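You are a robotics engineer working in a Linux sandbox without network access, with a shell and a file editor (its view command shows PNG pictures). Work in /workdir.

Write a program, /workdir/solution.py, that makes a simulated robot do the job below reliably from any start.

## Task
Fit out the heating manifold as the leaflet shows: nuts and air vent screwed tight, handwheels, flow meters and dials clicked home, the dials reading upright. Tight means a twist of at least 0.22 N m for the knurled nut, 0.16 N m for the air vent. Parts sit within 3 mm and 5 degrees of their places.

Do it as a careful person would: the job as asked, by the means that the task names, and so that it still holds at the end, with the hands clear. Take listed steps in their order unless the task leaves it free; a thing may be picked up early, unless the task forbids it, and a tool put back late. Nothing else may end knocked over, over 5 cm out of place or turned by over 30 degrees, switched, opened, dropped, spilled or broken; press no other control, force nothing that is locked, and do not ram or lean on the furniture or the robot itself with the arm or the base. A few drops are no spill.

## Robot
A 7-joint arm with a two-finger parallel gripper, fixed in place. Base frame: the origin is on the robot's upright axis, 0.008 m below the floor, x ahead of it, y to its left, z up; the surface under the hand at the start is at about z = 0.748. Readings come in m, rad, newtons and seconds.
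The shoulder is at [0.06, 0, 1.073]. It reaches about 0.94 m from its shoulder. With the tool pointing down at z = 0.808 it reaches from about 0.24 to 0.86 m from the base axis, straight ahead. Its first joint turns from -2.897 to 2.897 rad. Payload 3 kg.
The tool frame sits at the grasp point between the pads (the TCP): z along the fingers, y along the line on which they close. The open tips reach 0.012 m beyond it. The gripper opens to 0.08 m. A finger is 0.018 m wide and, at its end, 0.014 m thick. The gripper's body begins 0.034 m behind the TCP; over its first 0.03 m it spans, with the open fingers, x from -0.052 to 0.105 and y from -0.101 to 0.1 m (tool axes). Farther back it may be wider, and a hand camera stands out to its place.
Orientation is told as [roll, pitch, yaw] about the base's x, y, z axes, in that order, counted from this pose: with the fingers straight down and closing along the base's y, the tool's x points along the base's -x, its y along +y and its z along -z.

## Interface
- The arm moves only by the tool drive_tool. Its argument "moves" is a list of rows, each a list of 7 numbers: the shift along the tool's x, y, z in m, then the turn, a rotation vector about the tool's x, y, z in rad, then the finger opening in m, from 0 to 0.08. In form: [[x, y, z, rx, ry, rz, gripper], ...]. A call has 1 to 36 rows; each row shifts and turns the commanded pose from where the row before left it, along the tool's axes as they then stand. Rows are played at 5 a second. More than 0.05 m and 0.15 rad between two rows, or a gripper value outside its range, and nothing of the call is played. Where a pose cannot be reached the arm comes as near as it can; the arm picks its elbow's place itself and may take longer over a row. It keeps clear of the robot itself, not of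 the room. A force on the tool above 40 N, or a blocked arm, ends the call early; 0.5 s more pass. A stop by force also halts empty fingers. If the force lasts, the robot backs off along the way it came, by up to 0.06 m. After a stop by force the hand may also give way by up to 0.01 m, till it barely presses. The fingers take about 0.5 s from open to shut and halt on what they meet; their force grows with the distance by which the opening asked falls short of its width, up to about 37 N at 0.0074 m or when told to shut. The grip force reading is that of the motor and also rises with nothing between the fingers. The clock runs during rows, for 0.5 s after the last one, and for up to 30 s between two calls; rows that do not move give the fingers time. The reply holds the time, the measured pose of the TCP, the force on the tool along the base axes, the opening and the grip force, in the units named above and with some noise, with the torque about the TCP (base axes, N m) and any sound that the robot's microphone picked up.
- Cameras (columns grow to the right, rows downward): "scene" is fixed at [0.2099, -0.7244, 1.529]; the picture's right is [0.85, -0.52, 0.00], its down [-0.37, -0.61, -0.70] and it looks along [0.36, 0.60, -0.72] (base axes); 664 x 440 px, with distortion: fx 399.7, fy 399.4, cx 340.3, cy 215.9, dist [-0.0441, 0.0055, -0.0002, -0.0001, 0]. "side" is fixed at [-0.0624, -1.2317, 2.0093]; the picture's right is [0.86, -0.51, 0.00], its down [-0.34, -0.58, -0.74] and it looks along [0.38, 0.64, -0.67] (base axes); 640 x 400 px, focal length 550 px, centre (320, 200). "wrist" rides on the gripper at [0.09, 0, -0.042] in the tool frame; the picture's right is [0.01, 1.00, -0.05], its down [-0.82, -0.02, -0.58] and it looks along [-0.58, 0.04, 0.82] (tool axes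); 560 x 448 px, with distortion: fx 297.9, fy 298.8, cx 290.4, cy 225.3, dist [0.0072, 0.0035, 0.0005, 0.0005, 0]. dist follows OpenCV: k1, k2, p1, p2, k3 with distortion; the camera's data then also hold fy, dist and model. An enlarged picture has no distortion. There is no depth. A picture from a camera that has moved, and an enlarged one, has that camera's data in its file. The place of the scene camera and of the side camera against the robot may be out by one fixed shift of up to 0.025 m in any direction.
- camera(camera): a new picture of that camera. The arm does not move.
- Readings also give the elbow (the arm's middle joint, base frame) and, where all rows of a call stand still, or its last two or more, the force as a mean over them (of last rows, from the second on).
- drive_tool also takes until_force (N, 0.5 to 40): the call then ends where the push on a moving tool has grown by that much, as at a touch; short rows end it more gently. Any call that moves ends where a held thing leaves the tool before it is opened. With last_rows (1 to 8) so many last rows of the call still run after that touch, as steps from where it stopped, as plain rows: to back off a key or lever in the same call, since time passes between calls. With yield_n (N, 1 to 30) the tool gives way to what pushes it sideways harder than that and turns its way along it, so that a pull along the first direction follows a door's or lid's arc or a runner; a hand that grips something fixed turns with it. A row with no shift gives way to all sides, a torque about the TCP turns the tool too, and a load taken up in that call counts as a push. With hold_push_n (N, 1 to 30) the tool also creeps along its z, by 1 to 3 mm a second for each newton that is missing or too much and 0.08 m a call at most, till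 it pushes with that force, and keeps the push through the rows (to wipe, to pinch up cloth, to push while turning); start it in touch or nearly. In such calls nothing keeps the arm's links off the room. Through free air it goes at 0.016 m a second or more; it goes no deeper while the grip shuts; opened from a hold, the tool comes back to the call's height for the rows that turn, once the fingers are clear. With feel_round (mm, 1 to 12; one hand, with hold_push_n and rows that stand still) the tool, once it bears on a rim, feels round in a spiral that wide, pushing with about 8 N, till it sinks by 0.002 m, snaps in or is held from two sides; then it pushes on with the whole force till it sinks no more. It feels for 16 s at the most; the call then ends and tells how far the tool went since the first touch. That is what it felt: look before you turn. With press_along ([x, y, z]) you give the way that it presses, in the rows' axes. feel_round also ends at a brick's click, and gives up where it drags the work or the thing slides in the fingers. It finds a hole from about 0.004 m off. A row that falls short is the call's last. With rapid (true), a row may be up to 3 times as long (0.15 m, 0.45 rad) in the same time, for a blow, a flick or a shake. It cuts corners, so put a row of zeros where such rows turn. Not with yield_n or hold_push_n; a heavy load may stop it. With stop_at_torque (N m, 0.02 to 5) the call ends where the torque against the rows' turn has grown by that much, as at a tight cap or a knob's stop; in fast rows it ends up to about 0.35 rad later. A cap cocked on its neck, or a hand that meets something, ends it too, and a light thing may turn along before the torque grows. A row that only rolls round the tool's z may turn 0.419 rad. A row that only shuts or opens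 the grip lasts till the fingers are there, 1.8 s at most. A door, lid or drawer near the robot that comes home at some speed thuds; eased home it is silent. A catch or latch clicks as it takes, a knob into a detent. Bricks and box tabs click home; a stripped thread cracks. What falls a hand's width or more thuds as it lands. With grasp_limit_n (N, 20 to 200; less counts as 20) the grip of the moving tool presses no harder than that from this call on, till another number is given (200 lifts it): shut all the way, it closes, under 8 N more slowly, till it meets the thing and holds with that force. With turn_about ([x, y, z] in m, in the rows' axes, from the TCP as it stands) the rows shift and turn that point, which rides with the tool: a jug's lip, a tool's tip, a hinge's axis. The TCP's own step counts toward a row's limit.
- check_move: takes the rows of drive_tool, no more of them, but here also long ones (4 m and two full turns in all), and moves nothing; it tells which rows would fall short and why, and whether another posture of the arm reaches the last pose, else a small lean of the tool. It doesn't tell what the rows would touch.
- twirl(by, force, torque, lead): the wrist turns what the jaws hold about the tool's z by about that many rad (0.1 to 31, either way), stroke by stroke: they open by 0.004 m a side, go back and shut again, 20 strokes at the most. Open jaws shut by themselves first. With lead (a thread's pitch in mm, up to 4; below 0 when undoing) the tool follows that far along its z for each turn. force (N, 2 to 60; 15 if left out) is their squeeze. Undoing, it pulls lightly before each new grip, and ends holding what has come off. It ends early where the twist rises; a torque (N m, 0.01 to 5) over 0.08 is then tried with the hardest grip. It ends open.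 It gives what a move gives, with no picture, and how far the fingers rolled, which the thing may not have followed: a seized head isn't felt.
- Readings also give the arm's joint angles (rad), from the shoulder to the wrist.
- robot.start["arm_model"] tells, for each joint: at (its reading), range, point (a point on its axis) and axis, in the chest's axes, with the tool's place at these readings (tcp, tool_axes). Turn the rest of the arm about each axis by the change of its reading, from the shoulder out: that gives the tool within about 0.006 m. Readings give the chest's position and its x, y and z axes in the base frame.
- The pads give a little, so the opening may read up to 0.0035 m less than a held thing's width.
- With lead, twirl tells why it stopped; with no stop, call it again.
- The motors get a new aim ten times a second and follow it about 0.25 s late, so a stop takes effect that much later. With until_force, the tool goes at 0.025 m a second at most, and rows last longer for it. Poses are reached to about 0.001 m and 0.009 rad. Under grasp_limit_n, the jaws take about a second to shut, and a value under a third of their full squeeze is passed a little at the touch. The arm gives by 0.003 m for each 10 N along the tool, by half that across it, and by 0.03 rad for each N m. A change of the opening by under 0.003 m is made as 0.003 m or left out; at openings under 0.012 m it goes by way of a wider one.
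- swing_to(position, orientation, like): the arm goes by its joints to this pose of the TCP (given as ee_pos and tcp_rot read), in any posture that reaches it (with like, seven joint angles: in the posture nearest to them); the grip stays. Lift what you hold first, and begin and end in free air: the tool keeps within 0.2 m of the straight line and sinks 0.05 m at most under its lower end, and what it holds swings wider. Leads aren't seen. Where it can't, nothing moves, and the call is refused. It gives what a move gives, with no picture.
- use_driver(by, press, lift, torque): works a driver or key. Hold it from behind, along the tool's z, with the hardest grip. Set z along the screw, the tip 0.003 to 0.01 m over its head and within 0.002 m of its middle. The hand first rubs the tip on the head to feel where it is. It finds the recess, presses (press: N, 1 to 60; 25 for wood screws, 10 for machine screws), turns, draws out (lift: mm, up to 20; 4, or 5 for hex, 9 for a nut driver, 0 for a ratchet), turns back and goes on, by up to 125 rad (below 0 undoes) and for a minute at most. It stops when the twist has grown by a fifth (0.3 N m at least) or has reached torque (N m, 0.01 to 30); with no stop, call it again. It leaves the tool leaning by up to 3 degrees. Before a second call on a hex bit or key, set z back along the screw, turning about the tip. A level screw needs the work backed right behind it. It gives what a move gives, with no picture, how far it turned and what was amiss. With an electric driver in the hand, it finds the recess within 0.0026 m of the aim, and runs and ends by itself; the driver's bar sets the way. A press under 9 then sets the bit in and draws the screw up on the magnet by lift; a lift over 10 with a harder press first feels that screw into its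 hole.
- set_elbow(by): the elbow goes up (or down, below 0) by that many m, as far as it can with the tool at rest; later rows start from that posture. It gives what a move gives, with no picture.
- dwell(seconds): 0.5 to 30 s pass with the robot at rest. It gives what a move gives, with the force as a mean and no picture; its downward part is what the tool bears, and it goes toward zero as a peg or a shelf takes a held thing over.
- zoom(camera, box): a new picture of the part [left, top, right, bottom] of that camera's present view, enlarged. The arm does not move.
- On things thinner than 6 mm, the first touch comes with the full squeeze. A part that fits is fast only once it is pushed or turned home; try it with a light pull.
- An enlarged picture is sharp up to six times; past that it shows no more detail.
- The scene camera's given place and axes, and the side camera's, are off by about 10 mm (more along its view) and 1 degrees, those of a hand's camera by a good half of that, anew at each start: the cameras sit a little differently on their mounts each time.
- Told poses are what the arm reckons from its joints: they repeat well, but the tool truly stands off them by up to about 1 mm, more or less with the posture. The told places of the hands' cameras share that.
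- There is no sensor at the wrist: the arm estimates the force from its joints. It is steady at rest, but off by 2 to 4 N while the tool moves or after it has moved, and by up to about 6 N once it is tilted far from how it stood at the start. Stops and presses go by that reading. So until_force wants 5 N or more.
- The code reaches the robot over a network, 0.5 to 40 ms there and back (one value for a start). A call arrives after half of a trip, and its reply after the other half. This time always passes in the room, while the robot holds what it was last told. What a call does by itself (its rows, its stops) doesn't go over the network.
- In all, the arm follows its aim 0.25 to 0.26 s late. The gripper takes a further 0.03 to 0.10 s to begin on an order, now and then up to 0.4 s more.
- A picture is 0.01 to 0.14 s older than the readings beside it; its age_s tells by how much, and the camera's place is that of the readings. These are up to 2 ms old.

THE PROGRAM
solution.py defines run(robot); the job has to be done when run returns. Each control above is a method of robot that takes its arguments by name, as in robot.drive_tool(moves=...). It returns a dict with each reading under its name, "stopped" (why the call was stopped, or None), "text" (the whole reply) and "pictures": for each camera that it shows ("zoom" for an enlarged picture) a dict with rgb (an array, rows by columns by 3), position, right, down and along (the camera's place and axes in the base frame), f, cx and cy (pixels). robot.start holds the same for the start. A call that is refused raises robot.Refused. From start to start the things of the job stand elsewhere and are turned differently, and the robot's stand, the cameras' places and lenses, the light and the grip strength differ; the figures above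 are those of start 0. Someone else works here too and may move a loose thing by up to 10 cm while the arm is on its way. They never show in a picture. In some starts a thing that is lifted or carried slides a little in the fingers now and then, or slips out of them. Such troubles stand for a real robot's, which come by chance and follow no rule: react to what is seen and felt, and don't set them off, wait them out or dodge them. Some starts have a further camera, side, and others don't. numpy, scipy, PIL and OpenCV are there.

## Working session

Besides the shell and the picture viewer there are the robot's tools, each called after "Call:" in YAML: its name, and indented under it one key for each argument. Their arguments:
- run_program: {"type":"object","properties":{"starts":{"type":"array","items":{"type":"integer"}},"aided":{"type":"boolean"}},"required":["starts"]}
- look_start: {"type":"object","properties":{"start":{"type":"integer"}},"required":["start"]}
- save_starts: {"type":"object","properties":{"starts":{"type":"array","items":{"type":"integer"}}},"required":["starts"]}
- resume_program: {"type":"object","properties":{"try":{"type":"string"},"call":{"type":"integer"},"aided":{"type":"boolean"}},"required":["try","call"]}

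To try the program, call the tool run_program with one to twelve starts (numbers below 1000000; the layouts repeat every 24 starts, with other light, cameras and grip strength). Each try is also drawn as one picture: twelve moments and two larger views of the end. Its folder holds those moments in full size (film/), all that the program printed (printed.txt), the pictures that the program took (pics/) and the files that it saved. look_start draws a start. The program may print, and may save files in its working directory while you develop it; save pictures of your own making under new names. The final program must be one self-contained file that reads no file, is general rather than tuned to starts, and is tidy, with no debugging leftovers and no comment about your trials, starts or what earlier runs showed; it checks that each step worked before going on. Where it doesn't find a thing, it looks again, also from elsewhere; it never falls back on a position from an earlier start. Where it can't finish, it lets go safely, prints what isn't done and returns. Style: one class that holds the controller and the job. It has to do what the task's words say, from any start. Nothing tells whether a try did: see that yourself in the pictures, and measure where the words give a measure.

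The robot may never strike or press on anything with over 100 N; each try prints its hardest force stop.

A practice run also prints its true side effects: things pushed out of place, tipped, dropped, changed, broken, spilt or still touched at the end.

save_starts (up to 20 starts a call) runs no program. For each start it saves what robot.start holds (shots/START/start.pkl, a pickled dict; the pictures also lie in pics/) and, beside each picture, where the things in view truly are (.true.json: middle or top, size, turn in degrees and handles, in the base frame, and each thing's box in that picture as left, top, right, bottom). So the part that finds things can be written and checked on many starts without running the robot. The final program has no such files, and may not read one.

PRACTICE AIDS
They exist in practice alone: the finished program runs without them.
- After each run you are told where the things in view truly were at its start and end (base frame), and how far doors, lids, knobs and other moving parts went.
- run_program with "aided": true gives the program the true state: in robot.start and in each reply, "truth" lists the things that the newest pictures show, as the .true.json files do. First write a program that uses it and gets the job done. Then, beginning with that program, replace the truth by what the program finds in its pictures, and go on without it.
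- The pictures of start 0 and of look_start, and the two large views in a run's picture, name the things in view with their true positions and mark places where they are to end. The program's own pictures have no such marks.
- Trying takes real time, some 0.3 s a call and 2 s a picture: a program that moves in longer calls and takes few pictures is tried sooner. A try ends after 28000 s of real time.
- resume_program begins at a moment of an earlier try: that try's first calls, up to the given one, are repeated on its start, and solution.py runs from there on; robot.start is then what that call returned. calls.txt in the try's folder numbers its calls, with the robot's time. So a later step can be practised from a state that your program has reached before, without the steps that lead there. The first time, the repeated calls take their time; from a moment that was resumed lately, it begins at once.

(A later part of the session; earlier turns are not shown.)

```bash
cd /workdir && wc -l src/* && cat src/a_head.py src/b_arm.py
```

```text
  353 src/a_head.py
  135 src/b_arm.py
  427 src/c_see.py
  244 src/d_plan.py
  225 src/e_job.py
 1384 total
"""Fits out the heating manifold with a seven-joint arm, its gripper and its wrist camera.

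The manifold serves as the target against which the wrist camera is calibrated. Loose parts are
found by matching their shapes to colours and edges, and grips are planned over a height map of
the bench. A part that cannot be taken the right way round is set down and taken again.

Shapes are given in millimetres at nominal size; places are in metres in the base frame.
"""
import contextlib
import functools
import itertools
from types import SimpleNamespace as Record

import cv2
import numpy as np
from scipy.optimize import least_squares
from scipy.spatial.transform import Rotation

MM = 0.001
X, Y, Z = np.eye(3)
DOWN = np.diag([-1.0, 1.0, -1.0])

# The arm: joint ranges and the links from shoulder to elbow, wrist and tool.
JOINT_RANGE = np.array([[-2.86, 2.86], [-1.72, 1.72], [-2.86, 2.86], [0.11, 3.03],
                        [-2.86, 2.86], [-0.57, 3.12], [-3.64, 2.07]])
SHOULDER = np.array([0.06, 0, 1.073])
UPPER_ARM = np.array([0.0825, 0, 0.316])
FOREARM = np.array([-0.0825, 0, 0.384])
WRIST_TO_TOOL = np.array([-0.088, 0, 0.207])
FINGERTIP = 0.012
WIDE_OPEN = 0.08

# Boxes are (x0, x1, y0, y1, z0, z1). A finger's y counts outward from its pad.
FINGER = [(-9, 9, 0, 14, -6, 12), (-10, 10, 2, 21, -14, -6), (-10, 10, 4, 26, -34, -14)]
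HAND = [(-19, 19, -101, 101, -60, -34), (-25, 25, -104, 104, -85, -60),
        (-32, 32, -104, 104, -126, -85), (-52, -30, -16, 16, -83, -47),
        (76, 96, -15, 15, -70, -41), (96, 110, -15, 15, -70, -52), (30, 80, -8, 8, -95, -60),
        (-45, 45, -50, 90, -200, -110)]

# The manifold: x runs along the bars, y away from the labels, z up from the bench.
FRONT, REAR = -40, 40
CIRCUITS = (-60, 0, 60)
DIAL_X, VENT_X, LABEL_Y, RIM = -122, 122, -86, 75
SOCKETS = np.array([(x, y, 0.0) for y in (REAR, FRONT) for x in (DIAL_X, *CIRCUITS)])
MANIFOLD = ([(-176, 176, -100, 76, 0, 8), (114, 130, 32, 48, 61, 71)]
            + [(x - 10, x + 10, -62, 62, 8, 31) for x in (-90, 90)]
            + [(-166, 156, y - 15, y + 15, 31, 61) for y in (FRONT, REAR)]
            + [(x - 12, x + 12, y - 12, y + 12, 61, RIM) for x, y, _ in SOCKETS]
            + [(x - 9, x + 9, y - 33, y - 15, 37, 55) for x in CIRCUITS for y in (FRONT, REAR)])

# Materials: mean and spread of (brightness, redness, blueness), as logarithms against the bench.
BENCH, SHADOW, BRASS, STEM, WOOD, LIGHT, GREY, DARK, RED, BLUE, GREEN, YELLOW = range(12)
MATERIALS = np.float32([
    [(0.00, 0.00, 0.00), (0.12, 0.022, 0.028)], [(-0.40, -0.01, -0.02), (0.35, 0.026, 0.035)],
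    [(0.20, 0.25, -0.38), (0.42, 0.09, 0.18)], [(-0.35, 0.23, -0.36), (0.60, 0.11, 0.22)],
    [(0.35, 0.27, -0.23), (0.45, 0.08, 0.13)], [(0.60, 0.13, 0.05), (0.32, 0.06, 0.08)],
    [(-0.05, 0.13, 0.03), (0.35, 0.11, 0.07)], [(-1.10, 0.11, 0.03), (0.55, 0.07, 0.08)],
    [(-0.25, 0.95, -0.16), (0.42, 0.28, 0.32)], [(-0.10, -0.32, 0.55), (0.55, 0.14, 0.16)],
    [(-0.10, -0.32, -0.37), (0.55, 0.11, 0.15)], [(0.30, 0.23, -0.65), (0.45, 0.09, 0.18)]])
WHEEL_COLOURS = {'blue handwheel': BLUE, 'green handwheel': GREEN, 'yellow handwheel': YELLOW}

# Flat faces are (corner, first side, second side, material); the first one is the best seen.
MANIFOLD_FACES = [((-176, -100, 8), (352, 0, 0), (0, 30, 0), LIGHT),
                  ((-176, -130, 0), (352, 0, 0), (0, 25, 0), BENCH),
                  ((-144, -55, 61), (288, 0, 0), (0, 30, 0), BRASS),
                  ((-144, 25, 61), (288, 0, 0), (0, 30, 0), BRASS)]
LEAFLET_FACES = [((-210, -96, 2), (420, 0, 0), (0, 160, 261), LIGHT),
                 ((-210, -96, 0), (0, 193, 0), (420, 0, 0), LIGHT)]
BLOCK_FACES = [[((-100, -w / 2, h), (200, 0, 0), (0, w, 0), WOOD),
                ((-100, -w / 2, 0), (200, 0, 0), (0, 0, h), WOOD),
                ((-100, w / 2, 0), (0, 0, h), (200, 0, 0), WOOD),
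                ((100, -w / 2, 0), (0, w, 0), (0, 0, h), WOOD),
                ((-100, -w / 2, 0), (0, 0, h), (0, w, 0), WOOD)] for w, h in ((50, 18), (18, 50))]

# Round things, from the foot up: (radius, height, material of the stretch that follows).
PROFILES = {
    'socket': [(0, 63, BRASS), (12, 63, BRASS), (12, 75.2, BRASS), (8.2, 74.5, STEM),
               (0, 74.5, STEM)],
    'valve insert': [(0, 0, BRASS), (7.8, 0, STEM), (7.8, 15, BRASS), (10.5, 15, BRASS),
                     (10.5, 19, BRASS), (6, 19, LIGHT), (6, 35, LIGHT), (3, 35, LIGHT),
                     (3, 46, LIGHT), (0, 46, LIGHT)],
    'knurled nut': [(0, 13, DARK), (6.8, 13, GREY), (12.5, 13, GREY), (12.5, 0, LIGHT),
                    (16, 0, GREY), (16, 15, LIGHT), (6.8, 15, DARK), (0, 15, DARK)],
    'air vent': [(0, 0, STEM), (9, 0, BRASS), (13, 0, BRASS), (13, 12.5, BRASS),
                 (16, 14.5, BRASS), (16, 46, BRASS), (13, 48, BRASS), (5, 48, DARK),
                 (5, 55.5, DARK), (0, 55.5, DARK)],
    'flow meter': [(0, 0, BRASS), (7.8, 0, STEM), (7.8, 16, RED), (12, 16, RED), (12, 27, RED),
                   (7.5, 27, GREY), (7.5, 56, RED), (0, 56, RED)],
    **{name: [(0, 2, DARK), (3.3, 2, paint), (5.4, 0, paint), (17, 0, paint), (17, 19, paint),
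              (15, 22, paint), (0, 22, paint)] for name, paint in WHEEL_COLOURS.items()},
    **{name: [(0, 0, BRASS), (7.8, 0, STEM), (7.8, 14, STEM), (10.5, 14, STEM), (10.5, 22, case),
              (22, 22, case), (22, 37, case), (19.5, 39.5, LIGHT), (0, 39.5, LIGHT)]
       for name, case in (('pressure gauge', DARK), ('thermometer', LIGHT))}}
SLENDER = ('valve insert', 'flow meter')    # these go into a socket from a leaning hand too
DIALS = ('pressure gauge', 'thermometer')
NEEDLE_FROM_UP = np.radians(124.5)
FACETS = 32     # round a dial's case; gripped between two of them it would turn

# rests: tilts in degrees in which a part can lie; rocks: from how far off it settles upright.
# holds: (radius, lower end, upper end) of a band to grip, and the height of the tool on it.
# meet, entered, home: the foot's height where it meets its seat, is surely in it, and ends.
KINDS = {
    'valve insert': Record(count=3, rests=(0, 80, 105), rocks=10, holds=[(6, 19, 35, 35.5)],
                           meet=RIM, entered=66, home=60, fixing='loose'),
    'knurled nut': Record(count=3, rests=(0, 90, 180), rocks=15,
                          holds=[(16, 0, 15, 12), (16, 0, 15, 20)],
                          meet=106, entered=77, home=68, fixing='thread', twist=0.22),
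    'air vent': Record(count=1, rests=(0, 90, 180), rocks=10,
                       holds=[(16, 15, 46, 40), (16, 15, 46, 28)],
                       meet=70.5, entered=68, home=60, fixing='thread', twist=0.16),
    'flow meter': Record(count=3, rests=(0, 99), rocks=5,
                         holds=[(7.5, 27, 56, 44), (7.5, 27, 56, 53), (12, 16, 27, 22)],
                         meet=RIM, entered=67, home=59, fixing='click'),
    **{name: Record(count=1, rests=(0, 90, 180), rocks=15, holds=[(17, 0, 19, 12), (17, 0, 19, 22)],
                    meet=106, entered=101, home=96, fixing='click') for name in WHEEL_COLOURS},
    **{name: Record(count=1, rests=(0, 58, 90, 180), rocks=5, holds=[(22, 22, 37, 34)],
                    meet=RIM, entered=67, home=61, fixing='click') for name in DIALS}}

# The height map: cell size, half its width, and the margins by which obstacles are grown.
CELL, MAP_REACH = 0.0015, 0.75
MARGINS = (0, 0.0015, 0.0045, 0.009, 0.018)
TRAVEL_HEIGHT = 0.155
SCREW_TWIST = 0.3


def unit(vector):
    return vector / np.maximum(np.linalg.norm(vector, axis=-1, keepdims=True), 1e-9)


def heading(vector):
    return np.arctan2(vector[1], vector[0])


def turn(axis, angle):
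    """Rotation matrices about the x, y or z axis (0, 1, 2) for any array of angles."""
    angle = np.asarray(angle, float)
    i, j = (axis + 1) % 3, (axis + 2) % 3
    matrix = np.zeros(angle.shape + (3, 3))
    matrix[..., axis, axis] = 1
    matrix[..., i, i] = matrix[..., j, j] = np.cos(angle)
    matrix[..., j, i], matrix[..., i, j] = np.sin(angle), -np.sin(angle)
    return matrix


def rotation(vector):
    return Rotation.from_rotvec(vector).as_matrix()


def angle_between(axes, other):
    return np.arccos(np.clip(((axes * other).sum() - 1) / 2, -1, 1))


def rotated(points, matrices):
    return points @ np.swapaxes(matrices, -1, -2)


def box_corners(box, margin=0):
    return np.array(list(itertools.product(*(np.reshape(box, (3, 2)) + [-margin, margin]))))


def box_points(boxes, spacing):
    """Points on the surfaces of boxes."""
    points = []
    for box in boxes:
        ends = np.reshape(box, (3, 2))
        ticks = [np.linspace(a, b, int(np.ceil((b - a) / spacing)) + 1) for a, b in ends]
        for axis in range(3):
            grid = np.meshgrid(*ticks[:axis], ends[axis], *ticks[axis + 1:])
            points.append(np.stack(grid, -1).reshape(-1, 3))
    return np.unique(np.concatenate(points), axis=0)


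def search(score, guess, span, count, rounds=7):
    """The best parameters within guess +- span and their score, by ever closer sampling."""
    random = np.random.default_rng(0)
    best, span = np.array([guess], float), np.array(span, float)
    for index in range(rounds):
        size = max(count // 4, 50) if index else count
        trials = best[random.integers(len(best), size=size)]
        trials = np.r_[best, trials + random.uniform(-1, 1, trials.shape) * span]
        scores = np.concatenate([score(trials[i:i + 500]) for i in range(0, len(trials), 500)])
        best = trials[np.argsort(-scores)[:max(3, size // 60)]]
        span = span * (0.55 if index else 0.28)
    return best[0], scores.max()


def forward(joints):
    """The tool's place and axes, the elbow and the wrist for one posture or many."""
    q = np.asarray(joints, float).T
    upper = turn(2, q[0]) @ turn(1, q[1]) @ turn(2, q[2])
    fore = upper @ turn(1, q[3])
    hand = fore @ turn(2, q[4]) @ turn(1, q[5])
    elbow = SHOULDER + upper @ UPPER_ARM
    wrist = elbow + fore @ FOREARM
    return wrist + hand @ WRIST_TO_TOOL, hand @ turn(2, q[6]), elbow, wrist


def inverse(position, axes):
    """Elbow-up postures that reach a tool pose, solved for a fan of angles of the last joint."""
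    reach = axes.T @ (position - SHOULDER)
    q7 = np.tile(np.radians(np.arange(0, 360, 2)) - heading(reach), 2)
    span = turn(2, q7) @ reach - WRIST_TO_TOOL
    upper, fore = np.linalg.norm(UPPER_ARM), np.linalg.norm(FOREARM)
    with np.errstate(invalid='ignore'):
        q4 = (np.arccos(((span ** 2).sum(1) - upper ** 2 - fore ** 2) / (2 * upper * fore))
              + np.arccos(unit(UPPER_ARM) @ unit(FOREARM)))
        arm = turn(1, -q4) @ UPPER_ARM + FOREARM
        sine = -span[:, 1] / arm[:, 0]
        cosine = np.repeat([1, -1], len(q7) // 2) * np.sqrt(1 - sine ** 2)
    q5 = np.arctan2(sine, cosine)
    q6 = np.arctan2(arm[:, 0] * cosine, arm[:, 2]) - np.arctan2(span[:, 0], span[:, 2])
    q4, q5, q6, q7 = np.array([q4, q5, q6, q7])[:, np.abs(q5) < 1.7]
    ball = axes @ turn(2, -q7) @ turn(1, -q6) @ turn(2, -q5) @ turn(1, -q4)
    postures = np.concatenate([
        np.c_[np.arctan2(sign * ball[:, 1, 2], sign * ball[:, 0, 2]),
              sign * np.arccos(np.clip(ball[:, 2, 2], -1, 1)),
              np.arctan2(sign * ball[:, 2, 1], -sign * ball[:, 2, 0]), q4, q5, q6, q7]
        for sign in (1, -1)])
    low, high = JOINT_RANGE.T
    postures = (postures - low) % (2 * np.pi) + low
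    return postures[((postures > low + 0.08) & (postures < high - 0.08)).all(1)
                    & (np.abs(postures[:, 2]) < 1.1)]


def middle_of(kind):
    """The height of a round part's centre of volume above its foot."""
    radius, height, _ = np.array(PROFILES[kind]).T
    slices = np.diff(height) * (radius[1:] + radius[:-1]) ** 2
    return slices @ (height[1:] + height[:-1]) / 2 / slices.sum()


@functools.cache
def skin(kind):
    """Points spiralling over a round part, their normals scaled by area, and their materials."""
    radius, height, material = np.array(PROFILES[kind]).T
    ends = np.r_[0, np.cumsum(np.hypot(np.diff(radius), np.diff(height)))]
    way = np.arange(0.01, ends[-1], 0.02)
    stretch, r = np.searchsorted(ends, way) - 1, np.interp(way, ends, radius)[:, None]
    outward = turn(2, np.arange(len(way)) * np.pi * (3 - 5 ** 0.5))[:, :, 0]
    normals = unit(outward * np.diff(height)[stretch, None] - Z * np.diff(radius)[stretch, None])
    points = outward * r + Z * np.interp(way, ends, height)[:, None]
    return points, normals * r * 2 * np.pi * 0.02, material[stretch].astype(int)


def visible(kind, points, eye):
    """Which points of a round part are not hidden from the eye by the part itself."""
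    section = np.zeros((400, 150), np.uint8)
    cv2.fillPoly(section, [np.int32(np.array(PROFILES[kind])[:, :2] * 5 + [0, 5])], 1)
    rays = points[:, None] + unit(eye - points)[:, None] * np.arange(1.5, 50, 1.5)[:, None]
    rows = np.clip(rays[..., 2] * 5 + 5, 0, 399).astype(int)
    columns = np.minimum(np.hypot(rays[..., 0], rays[..., 1]) * 5 + 2, 149).astype(int)
    return ~section[rows, columns].any(1)


@functools.cache
def patches(kind):
    """Points, materials and seen areas of a round part, for every ten degrees off its axis."""
    points, normals, materials = skin(kind)
    sights = []
    for direction in turn(1, np.radians(np.arange(0, 181, 10)))[:, :, 2]:
        area = np.cumsum(np.maximum(normals @ direction, 0))
        picked = np.searchsorted(area, (np.arange(120) + 0.5) / 120 * area[-1])
        seen = visible(kind, points[picked], 300 * direction)
        sights.append((points[picked], materials[picked], seen * area[-1] / 120))
    return [np.array(column) for column in zip(*sights)]


def facing(foot, axis, eye):
    """A round part's frame with z along its axis and x towards the eye."""
    side = unit(np.cross(axis, eye - foot))
    return np.stack(np.broadcast_arrays(np.cross(side, axis), side, axis), -1)


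def project(view, points):
    local = (points - view.eye) @ (view.axes @ view.lens.T)
    return local[..., :2] / np.maximum(local[..., 2:], MM)


def unproject(view, pixels, height):
    """Where the rays through pixels meet a level plane."""
    rays = np.insert(pixels, 2, 1, -1) @ np.linalg.inv(view.axes @ view.lens.T)
    return view.eye + rays * (height - view.eye[2]) / np.minimum(rays[..., 2:], -0.01)


def in_picture(view, points):
    pixels = project(view, points)
    return ((pixels > 5) & (pixels < np.array(view.rgb.shape[1::-1]) - 5)).all(-1)


def sample(view, image, points):
    """An image's values at a two-dimensional array of points in space."""
    return cv2.remap(image, np.float32(project(view, points)), None, cv2.INTER_LINEAR)


def odds_at(view, points, materials):
    pixels = np.clip(project(view, points) + 0.5, 0, np.array(view.rgb.shape[1::-1]) - 1)
    return view.odds[pixels[..., 1].astype(int), pixels[..., 0].astype(int), materials]


def silhouette(view, solids):
    """The pixels covered by convex solids, each given by points that span it."""
    mask = np.zeros(view.rgb.shape[:2], np.uint8)
    for points in solids:
        depth = (points - view.eye) @ view.axes[:, 2] - 0.005
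        cuts = [(points[i] * depth[j] - points[j] * depth[i]) / (depth[j] - depth[i])
                for i in np.flatnonzero(depth < 0) for j in np.flatnonzero(depth > 0)]
        if (depth > 0).any():
            pixels = project(view, np.vstack([points[depth > 0], *cuts]))
            cv2.fillConvexPoly(mask, cv2.convexHull(np.int32(pixels + 0.5)), 1)
    return mask > 0


def edge_map(rgb, blur):
    """The colour gradient's structure tensor, evened out for local contrast and grain."""
    image = cv2.GaussianBlur(np.log(np.float32(rgb) + 40), (0, 0), blur)
    dx, dy = (cv2.Scharr(image, -1, order, 1 - order, scale=1 / 32) for order in (1, 0))
    tensor = np.dstack([(dx * dx).sum(2), (dx * dy).sum(2), (dy * dy).sum(2)])
    energy = tensor[..., 0] + tensor[..., 2]
    around = cv2.GaussianBlur(energy, (0, 0), 3 * blur) + 8 * np.median(energy) + 1e-5
    return tensor / around[..., None]


def edge_match(view, points, tangents):
    """A function that tells how well slightly moved copies of these edges lie on seen ones."""
    along = unit(project(view, points + tangents * MM) - project(view, points))
    across = np.c_[along[:, 1] ** 2, -2 * along[:, 0] * along[:, 1], along[:, 0] ** 2]
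    across *= in_picture(view, points)[:, None]
    count = max(across.any(1).sum(), len(points) / 4)

    def match(copies, coarse=False):
        tensor = sample(view, view.edges[coarse], copies)
        return np.sqrt(np.maximum((tensor * across).sum(-1), 0)).sum(-1) / count
    return match


def against_bench(rgb, bench):
    """Brightness, redness and blueness of each pixel against the bench's own colour there."""
    tone = np.log(cv2.GaussianBlur(np.float32(rgb), (0, 0), 0.8) + 8)
    tone = tone @ np.float32([[1 / 3, 1, 0], [1 / 3, -1, -1], [1 / 3, 0, 1]])
    y, x = np.float32(np.indices(bench.shape)) / 300 - 1
    basis = np.dstack([x ** i * y ** j for i in range(3) for j in range(3 - i)])
    step = bench.sum() // 5000 + 1
    terms, tones = basis[bench][::step], tone[bench][::step]
    trials = tones[::len(tones) // 60 + 1]
    votes = (np.linalg.norm((tones - trials[:, None]) / [4, 1, 1], axis=2) < 0.05).sum(1)
    usual, shading = trials[votes.argmax()], np.zeros((6, 3), np.float32)
    for _ in range(4):
        alike = np.linalg.norm((tones - usual - terms @ shading) / [4, 1, 1], axis=1) < 0.07
        normal = terms[alike].T @ terms[alike] + 5 * np.eye(6, dtype=np.float32)
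        shading = np.linalg.solve(normal, terms[alike].T @ (tones[alike] - usual))
    return tone - usual - basis @ shading


class ManifoldFitter:
    """The controller and the job. A step that does not work raises RuntimeError."""

    def __init__(self, robot):
        self.robot = robot
        self.finger_points = box_points(FINGER, 4.6) * MM
        self.hand_points = box_points(HAND, 10) * MM
        self.mount = np.zeros(6)                    # error of the wrist camera's told pose
        self.origin = np.array([0, 0, 0.748])       # the manifold's foot, at bench height
        self.frame, self.scale = np.eye(3), MM      # its axes; metres per nominal millimetre
        self.fixtures, self.blocks = [], []         # convex solids on the bench
        self.parts, self.fitted = [], []
        self.tried = []                             # grips that came to nothing
        self.heights, self.spots = None, []
        self.held, self.jaws, self.sounds = None, WIDE_OPEN, ''
        self.aim = np.zeros(3), DOWN                # the pose that the arm was last told to hold
        self.read(robot.start)
        wrist = robot.start['pictures']['wrist']
        self.camera = np.array([wrist['position'] - self.position, wrist['along']]) @ self.axes

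    # ---- Moving the arm

    def read(self, reply):
        """Takes in the readings of a reply and notices when the held part has gone."""
        self.position = np.array(reply['ee_pos'], float)
        self.axes = Rotation.from_euler('xyz', reply['tcp_rot']).as_matrix() @ DOWN
        self.joints = np.array(reply['joint angles'], float)
        self.opening = reply['opening']
        self.sounds += str(reply.get('heard', ''))
        # Friction keeps the tool a little off its aim; any more means that the aim was reset.
        position, axes = self.aim
        self.aim = (np.where(np.abs(position - self.position) < 0.001, position, self.position),
                    axes if angle_between(axes, self.axes) < 0.015 else self.axes)
        if self.held and self.opening < 0.003:
            kind, self.held = self.held.kind, None
            raise RuntimeError(f'the {kind} slipped out of the fingers')
        return reply

    def move(self, position, axes=None, speed=0.15, rest=2, **options):
        """Drives the tool along a straight line; tells whether it was stopped on the way."""
        start, frame = self.aim
        axes = frame if axes is None else axes
        shift, twist = (position - start) @ frame, Rotation.from_matrix(frame.T @ axes).as_rotvec()
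        count = max(np.linalg.norm(shift) / (0.2 * speed), np.linalg.norm(twist) / 0.12)
        count = int(np.clip(np.ceil(count), 1, 36 - rest))
        rows, shifted, turned = [], np.zeros(3), np.zeros(3)
        for share in np.arange(1, count + 1) / count:
            # Rows are played to four decimals, so each makes up for the rounding before it.
            step = np.round(rotation(turned).T @ (shift * share - shifted), 4)
            spin = np.round(twist * share - turned, 4)
            shifted, turned = shifted + rotation(turned) @ step, turned + spin
            rows.append([*step.tolist(), *spin.tolist(), self.jaws])
        rows += [[0] * 6 + [self.jaws]] * rest
        self.aim = position, axes
        return bool(self.read(self.robot.drive_tool(moves=rows, **options))['stopped'])

    def go(self, position, axes=None, speed=0.15, within=0.003):
        """Moves through free air and corrects until the tool reads as being there."""
        for _ in range(3):
            if self.move(position, axes, speed):
                raise RuntimeError('the arm was stopped on its way')
            if np.linalg.norm(position - self.position) < within:
                return
        if np.linalg.norm(position - self.position) > within + 0.003:
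            raise RuntimeError('the arm fell short of a pose')

    def feel_down(self, position, force=8, speed=0.012):
        """Moves gently until something is touched; tells whether it was."""
        return self.move(position, speed=speed, rest=0, until_force=force)

    def feel_round(self):
        self.read(self.robot.drive_tool(moves=[[0] * 6 + [self.jaws]] * 5, hold_push_n=8,
                                        feel_round=5, press_along=(-self.axes[2]).tolist()))

    def set_jaws(self, opening):
        self.jaws = float(np.clip(opening, 0, WIDE_OPEN))
        return self.read(self.robot.drive_tool(moves=[[0] * 6 + [self.jaws]] * 2))

    def overhead(self, position, axes):
        """The place above a pose from which the hand and its load pass over everything."""
        hang = max(0.04, -(self.hand_points @ axes[2]).min())
        return np.r_[position[:2], max(position[2], self.origin[2] + TRAVEL_HEIGHT + hang)]

    def rise(self):
        target = self.overhead(self.position, self.axes)
        if target[2] > self.position[2] + 0.005:
            self.go(target, speed=0.12, within=0.02)

    def swing(self, posture):
        """Goes to a posture by the joints, by a higher or nearer way if the direct one is tight."""
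        for least, detour in itertools.product((5, 4, 3), range(6)):
            start, middle = self.joints, (self.joints + posture) / 2
            lift = np.array([0, -0.3, 0, 0, 0, 0, 0])
            near = np.array([heading(forward(middle)[3]), -0.1, 0, 2.2, 0, 0.9, middle[6]])
            stops = [[], [middle + lift / 2], [middle + lift], [near], [start + lift, posture + lift],
                     [start + lift, near, posture + lift]][detour] + [posture]
            if min(map(self.swing_room, [start] + stops, stops)) >= least:
                with contextlib.suppress(self.robot.Refused):
                    for joints in stops:
                        self.swing_straight(joints)
                    return
        raise RuntimeError('the arm found no free way')

    def swing_straight(self, posture):
        """Turns all joints evenly to a posture, in legs over which the tool's path bends little."""
        for count in range(1, 7):
            stops = np.linspace(self.joints, posture, count + 1)
            paths = [forward(np.linspace(*leg, 20))[0] for leg in itertools.pairwise(stops)]
            if all(np.linalg.norm(path - np.linspace(path[0], path[-1], 20), axis=1).max() < 0.15
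                   and path[:, 2].min() > path[[0, -1], 2].min() - 0.03 for path in paths):
                break
        for joints in stops[1:]:
            position, axes = forward(joints)[:2]
            angles = Rotation.from_matrix(axes @ DOWN).as_euler('xyz')
            reply = self.robot.swing_to(position=position.tolist(), orientation=angles.tolist(),
                                        like=joints.tolist())
            self.aim = position, axes
            if self.read(reply)['stopped']:
                raise RuntimeError('the arm was stopped in a swing')

    def swing_room(self, start, end):
        """The least room round the hand and its load between two postures."""
        places, axes = forward(np.linspace(start, end, 40))[:2]
        points = np.r_[self.hand_points, box_points([(-40, 40, -55, 55, 0, 45)], 20) * MM]
        return self.room((rotated(points, axes) + places[:, None]).reshape(-1, 3))

    def hover(self, position, yaw, pitch=0.0):
        """Swings to a pose in free air, as near to the place and the yaw as the arm can."""
        for share, change in itertools.product((1, 0.9, 0.8), (0, 0.3, -0.3, 0.7, -0.7, 1.3, -1.3)):
            axes = turn(2, yaw + change) @ turn(1, pitch) @ DOWN
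            reach = self.reach(position * [share, share, 1], axes, from_above=False)
            if reach and self.swing_room(reach.posture, reach.posture) == len(MARGINS):
                self.swing(reach.posture)
                break
```

```bash
cd /workdir && cat src/c_see.py
```

```text
    # ---- Pictures

    def look(self):
        return self.view_of(self.robot.camera(camera='wrist')['pictures']['wrist'])

    def visit(self, position, yaw, pitch=0.0):
        self.hover(position, yaw, pitch)
        self.set_jaws(WIDE_OPEN)
        return self.look()

    def view_of(self, picture):
        """A picture freed of distortion, with its camera's pose and its edges."""
        lens = np.array([[picture['f'], 0, picture['cx'] - 0.5],
                         [0, picture.get('fy', picture['f']), picture['cy'] - 0.5], [0, 0, 1]])
        maps = cv2.initUndistortRectifyMap(lens, np.float64(picture.get('dist', np.zeros(5))),
                                           None, lens, picture['rgb'].shape[1::-1], cv2.CV_32FC1)
        rgb = cv2.remap(picture['rgb'], *maps, cv2.INTER_CUBIC, borderMode=cv2.BORDER_REPLICATE)
        axes = Rotation.from_matrix(np.c_[picture['right'], picture['down'], picture['along']])
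        fingers = [(box_corners(box, 2) * MM + Y * self.opening / 2) * [1, side, 1]
                   for box in FINGER for side in (1, -1)]
        view = Record(rgb=rgb, lens=lens, told=(np.array(picture['position']), axes.as_matrix()),
                      edges=[edge_map(rgb, blur) for blur in (0.8, 2)],
                      fingers=[self.position + finger @ self.axes.T for finger in fingers])
        return self.remount(view)

    def remount(self, view):
        """Corrects a view's pose by what is known of the camera's mount."""
        eye, axes = view.told
        view.eye, view.axes = eye + axes @ self.mount[:3], axes @ rotation(self.mount[3:])
        return view

    def classify(self, view, centre):
        """Gives each pixel its log odds for each material; none where known things show."""
        known = silhouette(view, view.fingers + self.fixtures + self.blocks
                           + [self.body(part) for part in self.fitted])
        known = cv2.dilate(np.uint8(known), np.ones((7, 7))) > 0
        pixels = np.dstack(np.indices(known.shape)[::-1])
        near = np.linalg.norm(unproject(view, pixels, centre[2]) - centre, axis=2) < 0.3
        bench = near & ~known if (near & ~known).sum() > 3000 else ~known
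        tone = against_bench(view.rgb, bench)
        odds = np.dstack([-0.5 * (((tone - mean) / spread) ** 2).sum(2) - np.log(spread.prod())
                          for mean, spread in MATERIALS])
        bare = np.maximum(odds[..., BENCH], odds[..., SHADOW])
        floor = np.where(odds[..., BENCH] > 5, np.float32(-4), np.float32(-2))
        odds = np.maximum(odds - np.maximum(bare, -0.5)[..., None], floor[..., None])
        odds[..., BENCH] = odds[..., SHADOW] = np.clip(bare - 3, -4, 3)
        odds[known] = odds[[0, -1]] = odds[:, [0, -1]] = 0
        view.odds = odds
        return view

    @staticmethod
    def drop_surroundings(view):
        """Takes the odds from all that runs out of the picture: floor, walls, other benches."""
        things = np.uint8(view.odds[..., BRASS:].max(2) > 0)
        _, labels = cv2.connectedComponents(cv2.erode(things, np.ones((5, 5))))
        outer = np.setdiff1d(np.r_[labels[[4, -5]].ravel(), labels[:, [4, -5]].ravel()], 0)
        view.odds[cv2.dilate(np.uint8(np.isin(labels, outer)), np.ones((9, 9))) > 0] = 0

    def blob(self, view, mask, size):
        """The pixel round which a mask is densest over a size in metres, and how dense."""
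        blur = size * view.lens[0, 0] / (view.eye[2] - self.origin[2])
        _, density, _, pixel = cv2.minMaxLoc(cv2.GaussianBlur(np.float32(mask), (0, 0), blur))
        return density, np.array(pixel)

    @staticmethod
    def explain(views, solid):
        """Takes the odds from the pixels that a newly found thing accounts for."""
        for view in views:
            view.odds[cv2.dilate(np.uint8(silhouette(view, [solid])), np.ones((7, 7))) > 0] = 0

    def match_faces(self, views, faces, guess, span):
        """Finds (x, y, yaw, scale) of a flat-faced thing by colour, then by its first face."""
        corner, first, second, materials = map(np.array, zip(*faces))
        shares = (0.5 + np.arange(800)[:, None] * [0.7548777, 0.5698403]) % 1
        sides, normals = np.stack([first, second], 1), np.cross(first, second)
        points = corner[:, None] + shares @ sides
        corners = (corner[:, None] + [(0, 0), (1, 0), (1, 1), (0, 1)] @ sides).reshape(-1, 3)

        def placed(poses, shape):
            feet = np.insert(poses[:, :2], 2, self.origin[2], 1)
            return rotated(shape, turn(2, poses[:, 2])) * poses[:, 3, None, None] + feet[:, None]

        def evidence(poses, count=None):
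            places = placed(poses, points[:, :count].reshape(-1, 3))
            total, places = 0, places.reshape(len(poses), len(faces), -1, 3)
            outward = rotated(normals, turn(2, poses[:, 2]))[..., None]
            for view in views:
                area = np.maximum(unit(view.eye - places) @ outward, 0)[..., 0]
                total = total + (area * odds_at(view, places, materials[:, None])).mean(2).sum(1)
            return total * (poses[:, 3] / MM) ** 2

        pose, _ = search(lambda poses: evidence(poses, 100), guess, span, 3000, rounds=5)
        pose, weight = search(evidence, pose, np.minimum(span, [0.02, 0.02, 0.08, 0.08 * MM]), 300)
        rim = np.linspace(corners[:4], corners[[1, 2, 3, 0]], 40).reshape(-1, 3)
        along = np.tile(unit(corners[[1, 2, 3, 0]] - corners[:4]), (40, 1)) @ turn(2, pose[2]).T
        matches = [edge_match(view, placed(pose[None], rim)[0], along) for view in views]
        doubt = 0.02 * np.abs(first[0]).max() * MM
        pose, _ = search(lambda poses: sum(match(placed(poses, rim)) for match in matches),
                         pose, np.minimum(span, [doubt, doubt, 0.02, 0.03 * MM]), 1000)
        return Record(pose=pose, evidence=weight, solid=placed(pose[None], corners)[0])

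    def body(self, part, every=25):
        """Points on the surface of a part where it is now."""
        frame = facing(part.foot, part.axis, SHOULDER)
        return part.foot + skin(part.kind)[0][::every] @ frame.T * self.scale

    def outline(self, view, kind, foot, axis):
        """Points and tangents of the edges that a round thing shows in a view."""
        frame = facing(foot, axis, view.eye)
        eye = (view.eye - foot) @ frame / self.scale
        points, tangents = [], []
        for (last_radius, last_height, _), (radius, height, _) in itertools.pairwise(
                PROFILES[kind] if kind in KINDS else PROFILES[kind][1:]):
            ring = turn(2, np.linspace(0, 2 * np.pi, radius and int(3 * radius + 25), False))
            points.append(ring[:, :, 0] * radius + Z * height)
            tangents.append(ring[:, :, 1])
            if radius == last_radius < eye[0]:
                levels = np.arange(last_height + 0.6, height, 1.2 / unit(eye)[0])[:, None]
                for side in turn(2, np.arccos(radius / eye[0]) * np.array([1, -1]))[:, :, 0]:
                    points.append(side * radius + Z * levels)
                    tangents.append(Z * np.ones_like(levels))
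        points, tangents = np.concatenate(points), np.concatenate(tangents)
        seen = visible(kind, points, eye)
        return foot + points[seen] @ frame.T * self.scale, tangents[seen] @ frame.T

    def centre_on_edges(self, view, kind, foot, span):
        """Shifts an upright round thing sideways onto its edges; gives its foot and the match."""
        points, tangents = self.outline(view, kind, foot, Z)
        match = edge_match(view, points, tangents)
        shift, score = search(lambda shifts: match(points + shifts[:, None]),
                              np.zeros(3), [span, span, 0], 150)
        return foot + shift, score * in_picture(view, points).all()

    def colour_evidence(self, view, kind, feet, axes):
        """For poses of a part: its odds summed over its seen area in mm2, and that area."""
        slant = np.degrees(np.arccos(np.clip((unit(view.eye - feet) * axes).sum(1), -1, 1)))
        points, materials, areas = (table[np.int32(slant / 10 + 0.5)] for table in patches(kind))
        places = feet[:, None] + rotated(points, facing(feet, axes, view.eye)) * self.scale
        odds = odds_at(view, places, materials)
        return (odds * areas).sum(1), ((odds != 0) * areas).sum(1)

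    def resting(self, kind, tilt, poses):
        """Feet and axes of a part that rests on the bench, its middle at (x, y, heading)."""
        radius, height, _ = np.array(PROFILES[kind]).T
        lean = np.radians(tilt)
        axes = turn(2, poses[:, 2]) @ [np.sin(lean), 0, np.cos(lean)]
        level = self.origin[2] + (radius * np.sin(lean) - height * np.cos(lean)).max() * self.scale
        feet = poses[:, :2] - axes[:, :2] * middle_of(kind) * self.scale
        return np.insert(feet, 2, level, 1), axes

    def match_colours(self, view, kind, tilt, guess, swivel):
        def evidence(poses):
            return self.colour_evidence(view, kind, *self.resting(kind, tilt, poses))[0]

        pose, weight = search(evidence, guess, [0.02, 0.02, swivel], int(100 + 130 * swivel), 5)
        return Record(kind=kind, tilt=tilt, pose=pose, evidence=weight)

    def match_edges(self, view, part):
        """A copy of a resting part with its pose refined, rated by its edges and its colours."""
        (foot,), (axis,) = self.resting(part.kind, part.tilt, part.pose[None])
        pivot = np.r_[part.pose[:2], 0]
        points, tangents = self.outline(view, part.kind, foot, axis)
        match = edge_match(view, points, tangents)

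        def score(changes):
            shifts = (pivot + changes * [1, 1, 0])[:, None]
            return match(rotated(points - pivot, turn(2, changes[:, 2])) + shifts)

        swivel, count = (0.15, 1000) if part.tilt % 180 else (0, 400)
        change, edges = search(score, np.zeros(3), [0.004, 0.004, swivel], count)
        feet, axes = self.resting(part.kind, part.tilt, (part.pose + change)[None])
        (evidence,), (area,) = self.colour_evidence(view, part.kind, feet, axes)
        return Record(kind=part.kind, tilt=part.tilt, pose=part.pose + change, foot=feet[0],
                      axis=axes[0], evidence=evidence, edges=edges, colours=evidence / (area + 50),
                      merit=evidence * edges ** 3)

    def guess(self, view, pixel):
        """The three parts and resting poses that best explain what shows round a pixel."""
        trials = []
        for kind in filter(self.wanted, KINDS):
            for tilt in KINDS[kind].rests:
                (foot,), (axis,) = self.resting(kind, tilt, np.zeros((1, 3)))
                x, y, _ = unproject(view, pixel, foot[2] + axis[2] * middle_of(kind) * self.scale)
                lying = bool(tilt % 180)
                trials.append(self.match_colours(view, kind, tilt, [x, y, 0], np.pi * lying))
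                if lying:
                    reverse = trials[-1].pose + [0, 0, np.pi]
                    trials.append(self.match_colours(view, kind, tilt, reverse, 0.4))
        trials.sort(key=lambda part: -part.evidence)
        rivals = [part for part in trials[1:10] if part.evidence > 0.55 * trials[0].evidence]
        return sorted((self.match_edges(view, part) for part in trials[:1] + rivals),
                      key=lambda part: -part.merit)[:3]

    def identify(self, views, view, pixel):
        """The part at a pixel of one view on which all views agree best; None if there is none."""
        guesses = self.guess(view, pixel)
        middle = self.body(guesses[0]).mean(0)
        around = middle + box_points([(-30, 30, -30, 30, 0, 0)], 6) * MM
        others = [other for other in views
                  if other is not view and (odds_at(other, around, BENCH) != 0).mean() > 0.6]
        for other in others:
            guesses += self.guess(other, project(other, middle))
        distinct = {(part.kind, part.tilt, np.cos(part.pose[2]) > 0): part
                    for part in sorted(guesses, key=lambda part: part.merit)}
        best = max(([self.match_edges(other, part) for other in [view, *others]]
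                    for part in distinct.values()),
                   key=lambda sightings: sum(part.merit for part in sightings))
        return max(filter(self.credible, best), key=lambda part: part.merit, default=None)

    def wanted(self, kind):
        """How many parts of a kind are still to be fitted."""
        return KINDS[kind].count - sum(part.kind == kind for part in self.fitted)

    def stands_alone(self, solid):
        """Whether a solid lies mostly clear of the things that are known to be there."""
        own, *others = (cv2.convexHull(np.float32(points[:, :2] / MM)) for points in
                        [solid, *map(self.body, self.parts), *self.fixtures, *self.blocks])
        overlap = sum(max(cv2.intersectConvexConvex(own, other)[0], 0) for other in others)
        return overlap < 0.35 * cv2.contourArea(own)

    def credible(self, part):
        return (part.evidence > 300 and part.colours > 0.5 and part.edges + part.colours / 10 > 1
                and self.stands_alone(self.body(part)))

    def find_parts(self, views, centre, reach):
        """Adds to the loose parts all others that the views show within reach of a point."""
        for view in views:
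            pixels = np.dstack(np.indices(view.rgb.shape[:2])[::-1])
            ground = unproject(view, pixels, self.origin[2] + 0.015)
            untried = np.linalg.norm((ground - centre)[..., :2], axis=2) < reach
            for _ in range(25):
                density, pixel = self.blob(view, untried & (view.odds[..., BRASS:].max(2) > 2),
                                           0.007)
                if density < 0.25:
                    break
                spot = ground[pixel[1], pixel[0]]
                untried &= np.linalg.norm(ground - spot, axis=2) > 0.015
                if part := self.identify(views, view, pixel):
                    self.parts.append(part)
                    self.explain(views, self.body(part))

    # ---- Finding the manifold and the things round it

    def find_manifold(self):
        """Spots the manifold in any picture and returns a view of it from above."""
        given = (self.view_of(picture) for picture in self.robot.start['pictures'].values())
        swept = (self.visit(turn(2, yaw) @ [0.45, 0, self.origin[2] + 0.36], yaw)
                 for yaw in (0, 0.7, -0.7))
        for view in itertools.chain(given, swept):
            centre = unproject(view, view.lens[:2, 2], self.origin[2])
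            found = self.match_faces([self.classify(view, centre)], MANIFOLD_FACES,
                                     [*centre[:2], heading(centre) - np.pi / 2, MM],
                                     [0.22, 0.22, 0.6, 0])
            x, y, yaw, _ = found.pose
            if found.evidence < 20000 or not 0.4 < np.hypot(x, y) < 0.85:
                continue
            centre = np.array([x, y, self.origin[2]])
            view = self.visit(centre + 0.33 * Z, yaw - np.pi / 2, 0.6)
            found = self.match_faces([self.classify(view, centre)], MANIFOLD_FACES, found.pose,
                                     [0.08, 0.08, 0.1, 0.1 * MM])
            if found.evidence > 60000:
                self.origin[:2], self.scale = found.pose[:2], found.pose[3]
                self.frame = turn(2, found.pose[2])
                return view
        raise RuntimeError('the manifold was not found')

    def on_manifold(self, points):
        return self.origin + np.asarray(points) @ self.frame.T * self.scale

    def sight_sockets(self, view):
        """Which sockets a view shows, and the pixels of the middles of their rims."""
        feet = self.on_manifold(SOCKETS)
        points, tangents = (np.concatenate(column)[::3] for column in
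                            zip(*(self.outline(view, 'socket', foot, Z) for foot in feet)))
        match = edge_match(view, points, tangents)

        def moved(changes, shape):
            turned = rotated(shape - self.origin, turn(2, changes[:, 3]))
            return turned + self.origin + changes[:, None, :3]

        change, _ = search(lambda changes: match(moved(changes, points), coarse=True),
                           np.zeros(4), [0.018, 0.018, 0.025, 0.02], 6000)
        change, _ = search(lambda changes: match(moved(changes, points)),
                           change, [0.002, 0.002, 0.004, 0.01], 600)
        feet, scores = map(np.array, zip(*(self.centre_on_edges(view, 'socket', foot, 0.0015)
                                           for foot in moved(change[None], feet)[0])))
        rims = project(view, feet + RIM * self.scale * Z)
        return Record(told=view.told, lens=view.lens, sockets=SOCKETS[scores > 0.7],
                      pixels=rims[scores > 0.7])

    def adjust(self, sightings, bench, doubt):
        """Solves for the manifold's pose and size and the camera's mount; gives pixel errors."""
        prior = np.r_[self.origin[:2], bench, heading(self.frame[:, 0]), 1, np.zeros(6)]
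        spread = np.array([1, 1, doubt, 1, 0.1, 0.005, 0.005, 0.012, 0.01, 0.01, 0.01])

        def errors(state):
            self.origin, self.frame = state[:3].copy(), turn(2, state[3])
            self.scale, self.mount = state[4] * MM, state[5:].copy()
            return np.concatenate([project(self.remount(seen),
                                           self.on_manifold(seen.sockets + RIM * Z)) - seen.pixels
                                   for seen in sightings]).ravel()

        best = least_squares(lambda state: np.r_[errors(state) / 0.7, (state - prior) / spread],
                             prior, loss='soft_l1', x_scale=spread)
        return errors(best.x)

    def calibrate(self, overview):
        """Looks at the sockets from all round until the views agree on them."""
        sightings, bench = [self.sight_sockets(overview)], self.origin[2]
        stations = [(0, 0.14, np.pi), (0, 0.14, 1.6), (-0.05, 0.22, 0), (0, 0.14, -1.3),
                    (0, 0.14, 0), (0, 0.18, 0.8), (0, 0.18, 2.4), (-0.03, 0.18, -0.6)]
        self.adjust(sightings, bench, 0.01)
        for offset, height, yaw in stations:
            view = self.visit(self.origin + self.frame @ [0, offset, height],
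                              heading(self.frame[:, 1]) + yaw)
            sightings.append(self.sight_sockets(view))
            errors = self.adjust(sightings, bench, 0.01)
            count = sightings[-1].pixels.size
            if count < 8 or np.median(np.abs(errors[-count:])) > 1.5:
                sightings.pop()
                self.adjust(sightings, bench, 0.01)
            if len(sightings) == 6:
                return sightings
        raise RuntimeError('the views of the manifold do not agree')

    def touch_bench(self):
        """The height of the bench, felt with the fingertips on a free spot."""
        spot = self.spots[0]
        self.hover(self.overhead(spot, DOWN), heading(self.frame[:, 1]))
        self.jaws = 0.02
        self.go(spot + (FINGERTIP + 0.03) * Z, within=0.01)
        if not any(self.feel_down(spot + (FINGERTIP + level) * Z, force=6, speed=speed)
                   for level, speed in ((0.009, 0.01), (-0.009, 0.003))):
            raise RuntimeError('the bench is not where it was seen')
        self.read(self.robot.dwell(seconds=0.5))
        return self.position[2] - FINGERTIP

    def survey(self, attempt=0):
        """Looks over the bench from above and finds all loose things; each attempt elsewhere."""
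        self.rise()
        shift, views = (0, 0.07, -0.07)[attempt % 3], []
        for x, y, pitch in [(0, 0, 0.7), (-0.33, 0, 0.75), (-0.32, -0.16, 0.6),
                            (0, -0.18, 0.6), (0.32, -0.16, 0.6), (0.33, 0, 0.75)]:
            position = self.origin + self.frame @ [x + shift, y, 0.33]
            yaw = heading(self.frame[:, 1] + unit(position * [1, 1, 0])) + np.pi
            views.append(self.visit(position, yaw, pitch))
        self.take_stock(views)

    def take_stock(self, views):
        """Finds the leaflet, the wooden blocks and the parts in views from above."""
        self.blocks, self.parts = [], []
        for view in views:
            self.classify(view, (self.origin + np.r_[view.eye[:2], self.origin[2]]) / 2)
        if len(self.fixtures) == len(MANIFOLD):
            guess = [*self.on_manifold([0, 300, 0])[:2], heading(self.frame[:, 0]), MM]
            leaflet = self.match_faces(views, LEAFLET_FACES, guess, [0.15, 0.15, 0.25, 0.07 * MM])
            self.fixtures.append(leaflet.solid)
            self.explain(views, leaflet.solid)
        for view in views:
            self.drop_surroundings(view)
        for view in views * 2:
            density, pixel = self.blob(view, view.odds[..., WOOD] > 2, 0.04)
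            if density > 0.12:
                guess = [*unproject(view, pixel, self.origin[2] + 0.02)[:2], 0, self.scale]
                block = max((self.match_faces(views, faces, guess, [0.09, 0.09, np.pi / 2, 0])
                             for faces in BLOCK_FACES), key=lambda found: found.evidence)
                if block.evidence > 12000 and self.stands_alone(block.solid):
                    self.blocks.append(block.solid)
                    self.explain(views, block.solid)
        self.find_parts(views, self.origin, 0.68)
        self.map_obstacles()

    def read_labels(self, view):
        """The handwheels in the order of the colours of the circuits' labels."""
        label = box_points([(-20, 20, LABEL_Y - 7, LABEL_Y + 7, 8, 8)], 1)

        def agreement(order):
            return sum((odds_at(view, self.on_manifold(label + x * X), WHEEL_COLOURS[name]) > 0)
                       .sum() for x, name in zip(CIRCUITS, order))
        return max(itertools.permutations(WHEEL_COLOURS), key=agreement)

    def read_dial(self, view, kind, foot):
        """The heading of the top of an upright dial's scale, from its red needle at zero."""
        hub = foot + PROFILES[kind][-1][1] * self.scale * Z
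        size = np.array(view.rgb.shape[1::-1])
        middle = np.clip(project(view, hub), size / 7, size * 6 / 7)
        box = np.int32(np.r_[middle - size / 7, middle + size / 7]).tolist()
        close = self.view_of(self.robot.zoom(camera='wrist', box=box)['pictures']['zoom'])
        redness = np.log(np.float32(close.rgb) + 20) @ np.float32([1, -0.5, -0.5])
        redness = cv2.GaussianBlur(redness, (0, 0), 2)
        needle = np.arange(3, 14, 0.25)[:, None] * X

        def score(lines):
            left, on, right = (
                sample(close, redness, hub + self.scale * rotated(
                    needle + (lines[:, 1, None, None] + aside) * Y,
                    turn(2, lines[:, 0] + NEEDLE_FROM_UP))) for aside in (-2, 0, 2))
            return (on - np.maximum(left, right)).mean(1)

        (up, _), contrast = search(score, [0, 0], [np.pi, 2.5], 3000, rounds=10)
        if contrast < 0.06:
            raise RuntimeError(f'the needle of the {kind} was not seen')
        return up

    def inspect(self, target):
        """Looks closely at a part and its neighbours; returns the nearest one of its kind."""
        view = self.classify(self.look(), target.foot)
        known, self.parts = [part for part in self.parts if part is not target], []
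        for part in sorted(known, key=lambda part: np.linalg.norm(part.foot - view.eye)):
            near = np.linalg.norm(part.foot - target.foot) < 0.12
            if near and in_picture(view, self.body(part)).all():
                again = self.match_edges(view, part)
                if again.colours < -1:
                    continue
                part = again if self.credible(again) else part
            self.parts.append(part)
            self.explain([view], self.body(part))
        self.find_parts([view], target.foot, 0.13)
        found = [part for part in self.parts
                 if part.kind == target.kind and in_picture(view, self.body(part)).mean() > 0.7]
        if not found:
            raise RuntimeError(f'the {target.kind} is not where it was thought to be')
        part = min(found, key=lambda part: np.linalg.norm(part.pose[:2] - target.pose[:2]))
        if part.kind in DIALS and part.tilt == 0:
            part.up = self.read_dial(view, part.kind, part.foot)
        return part
```

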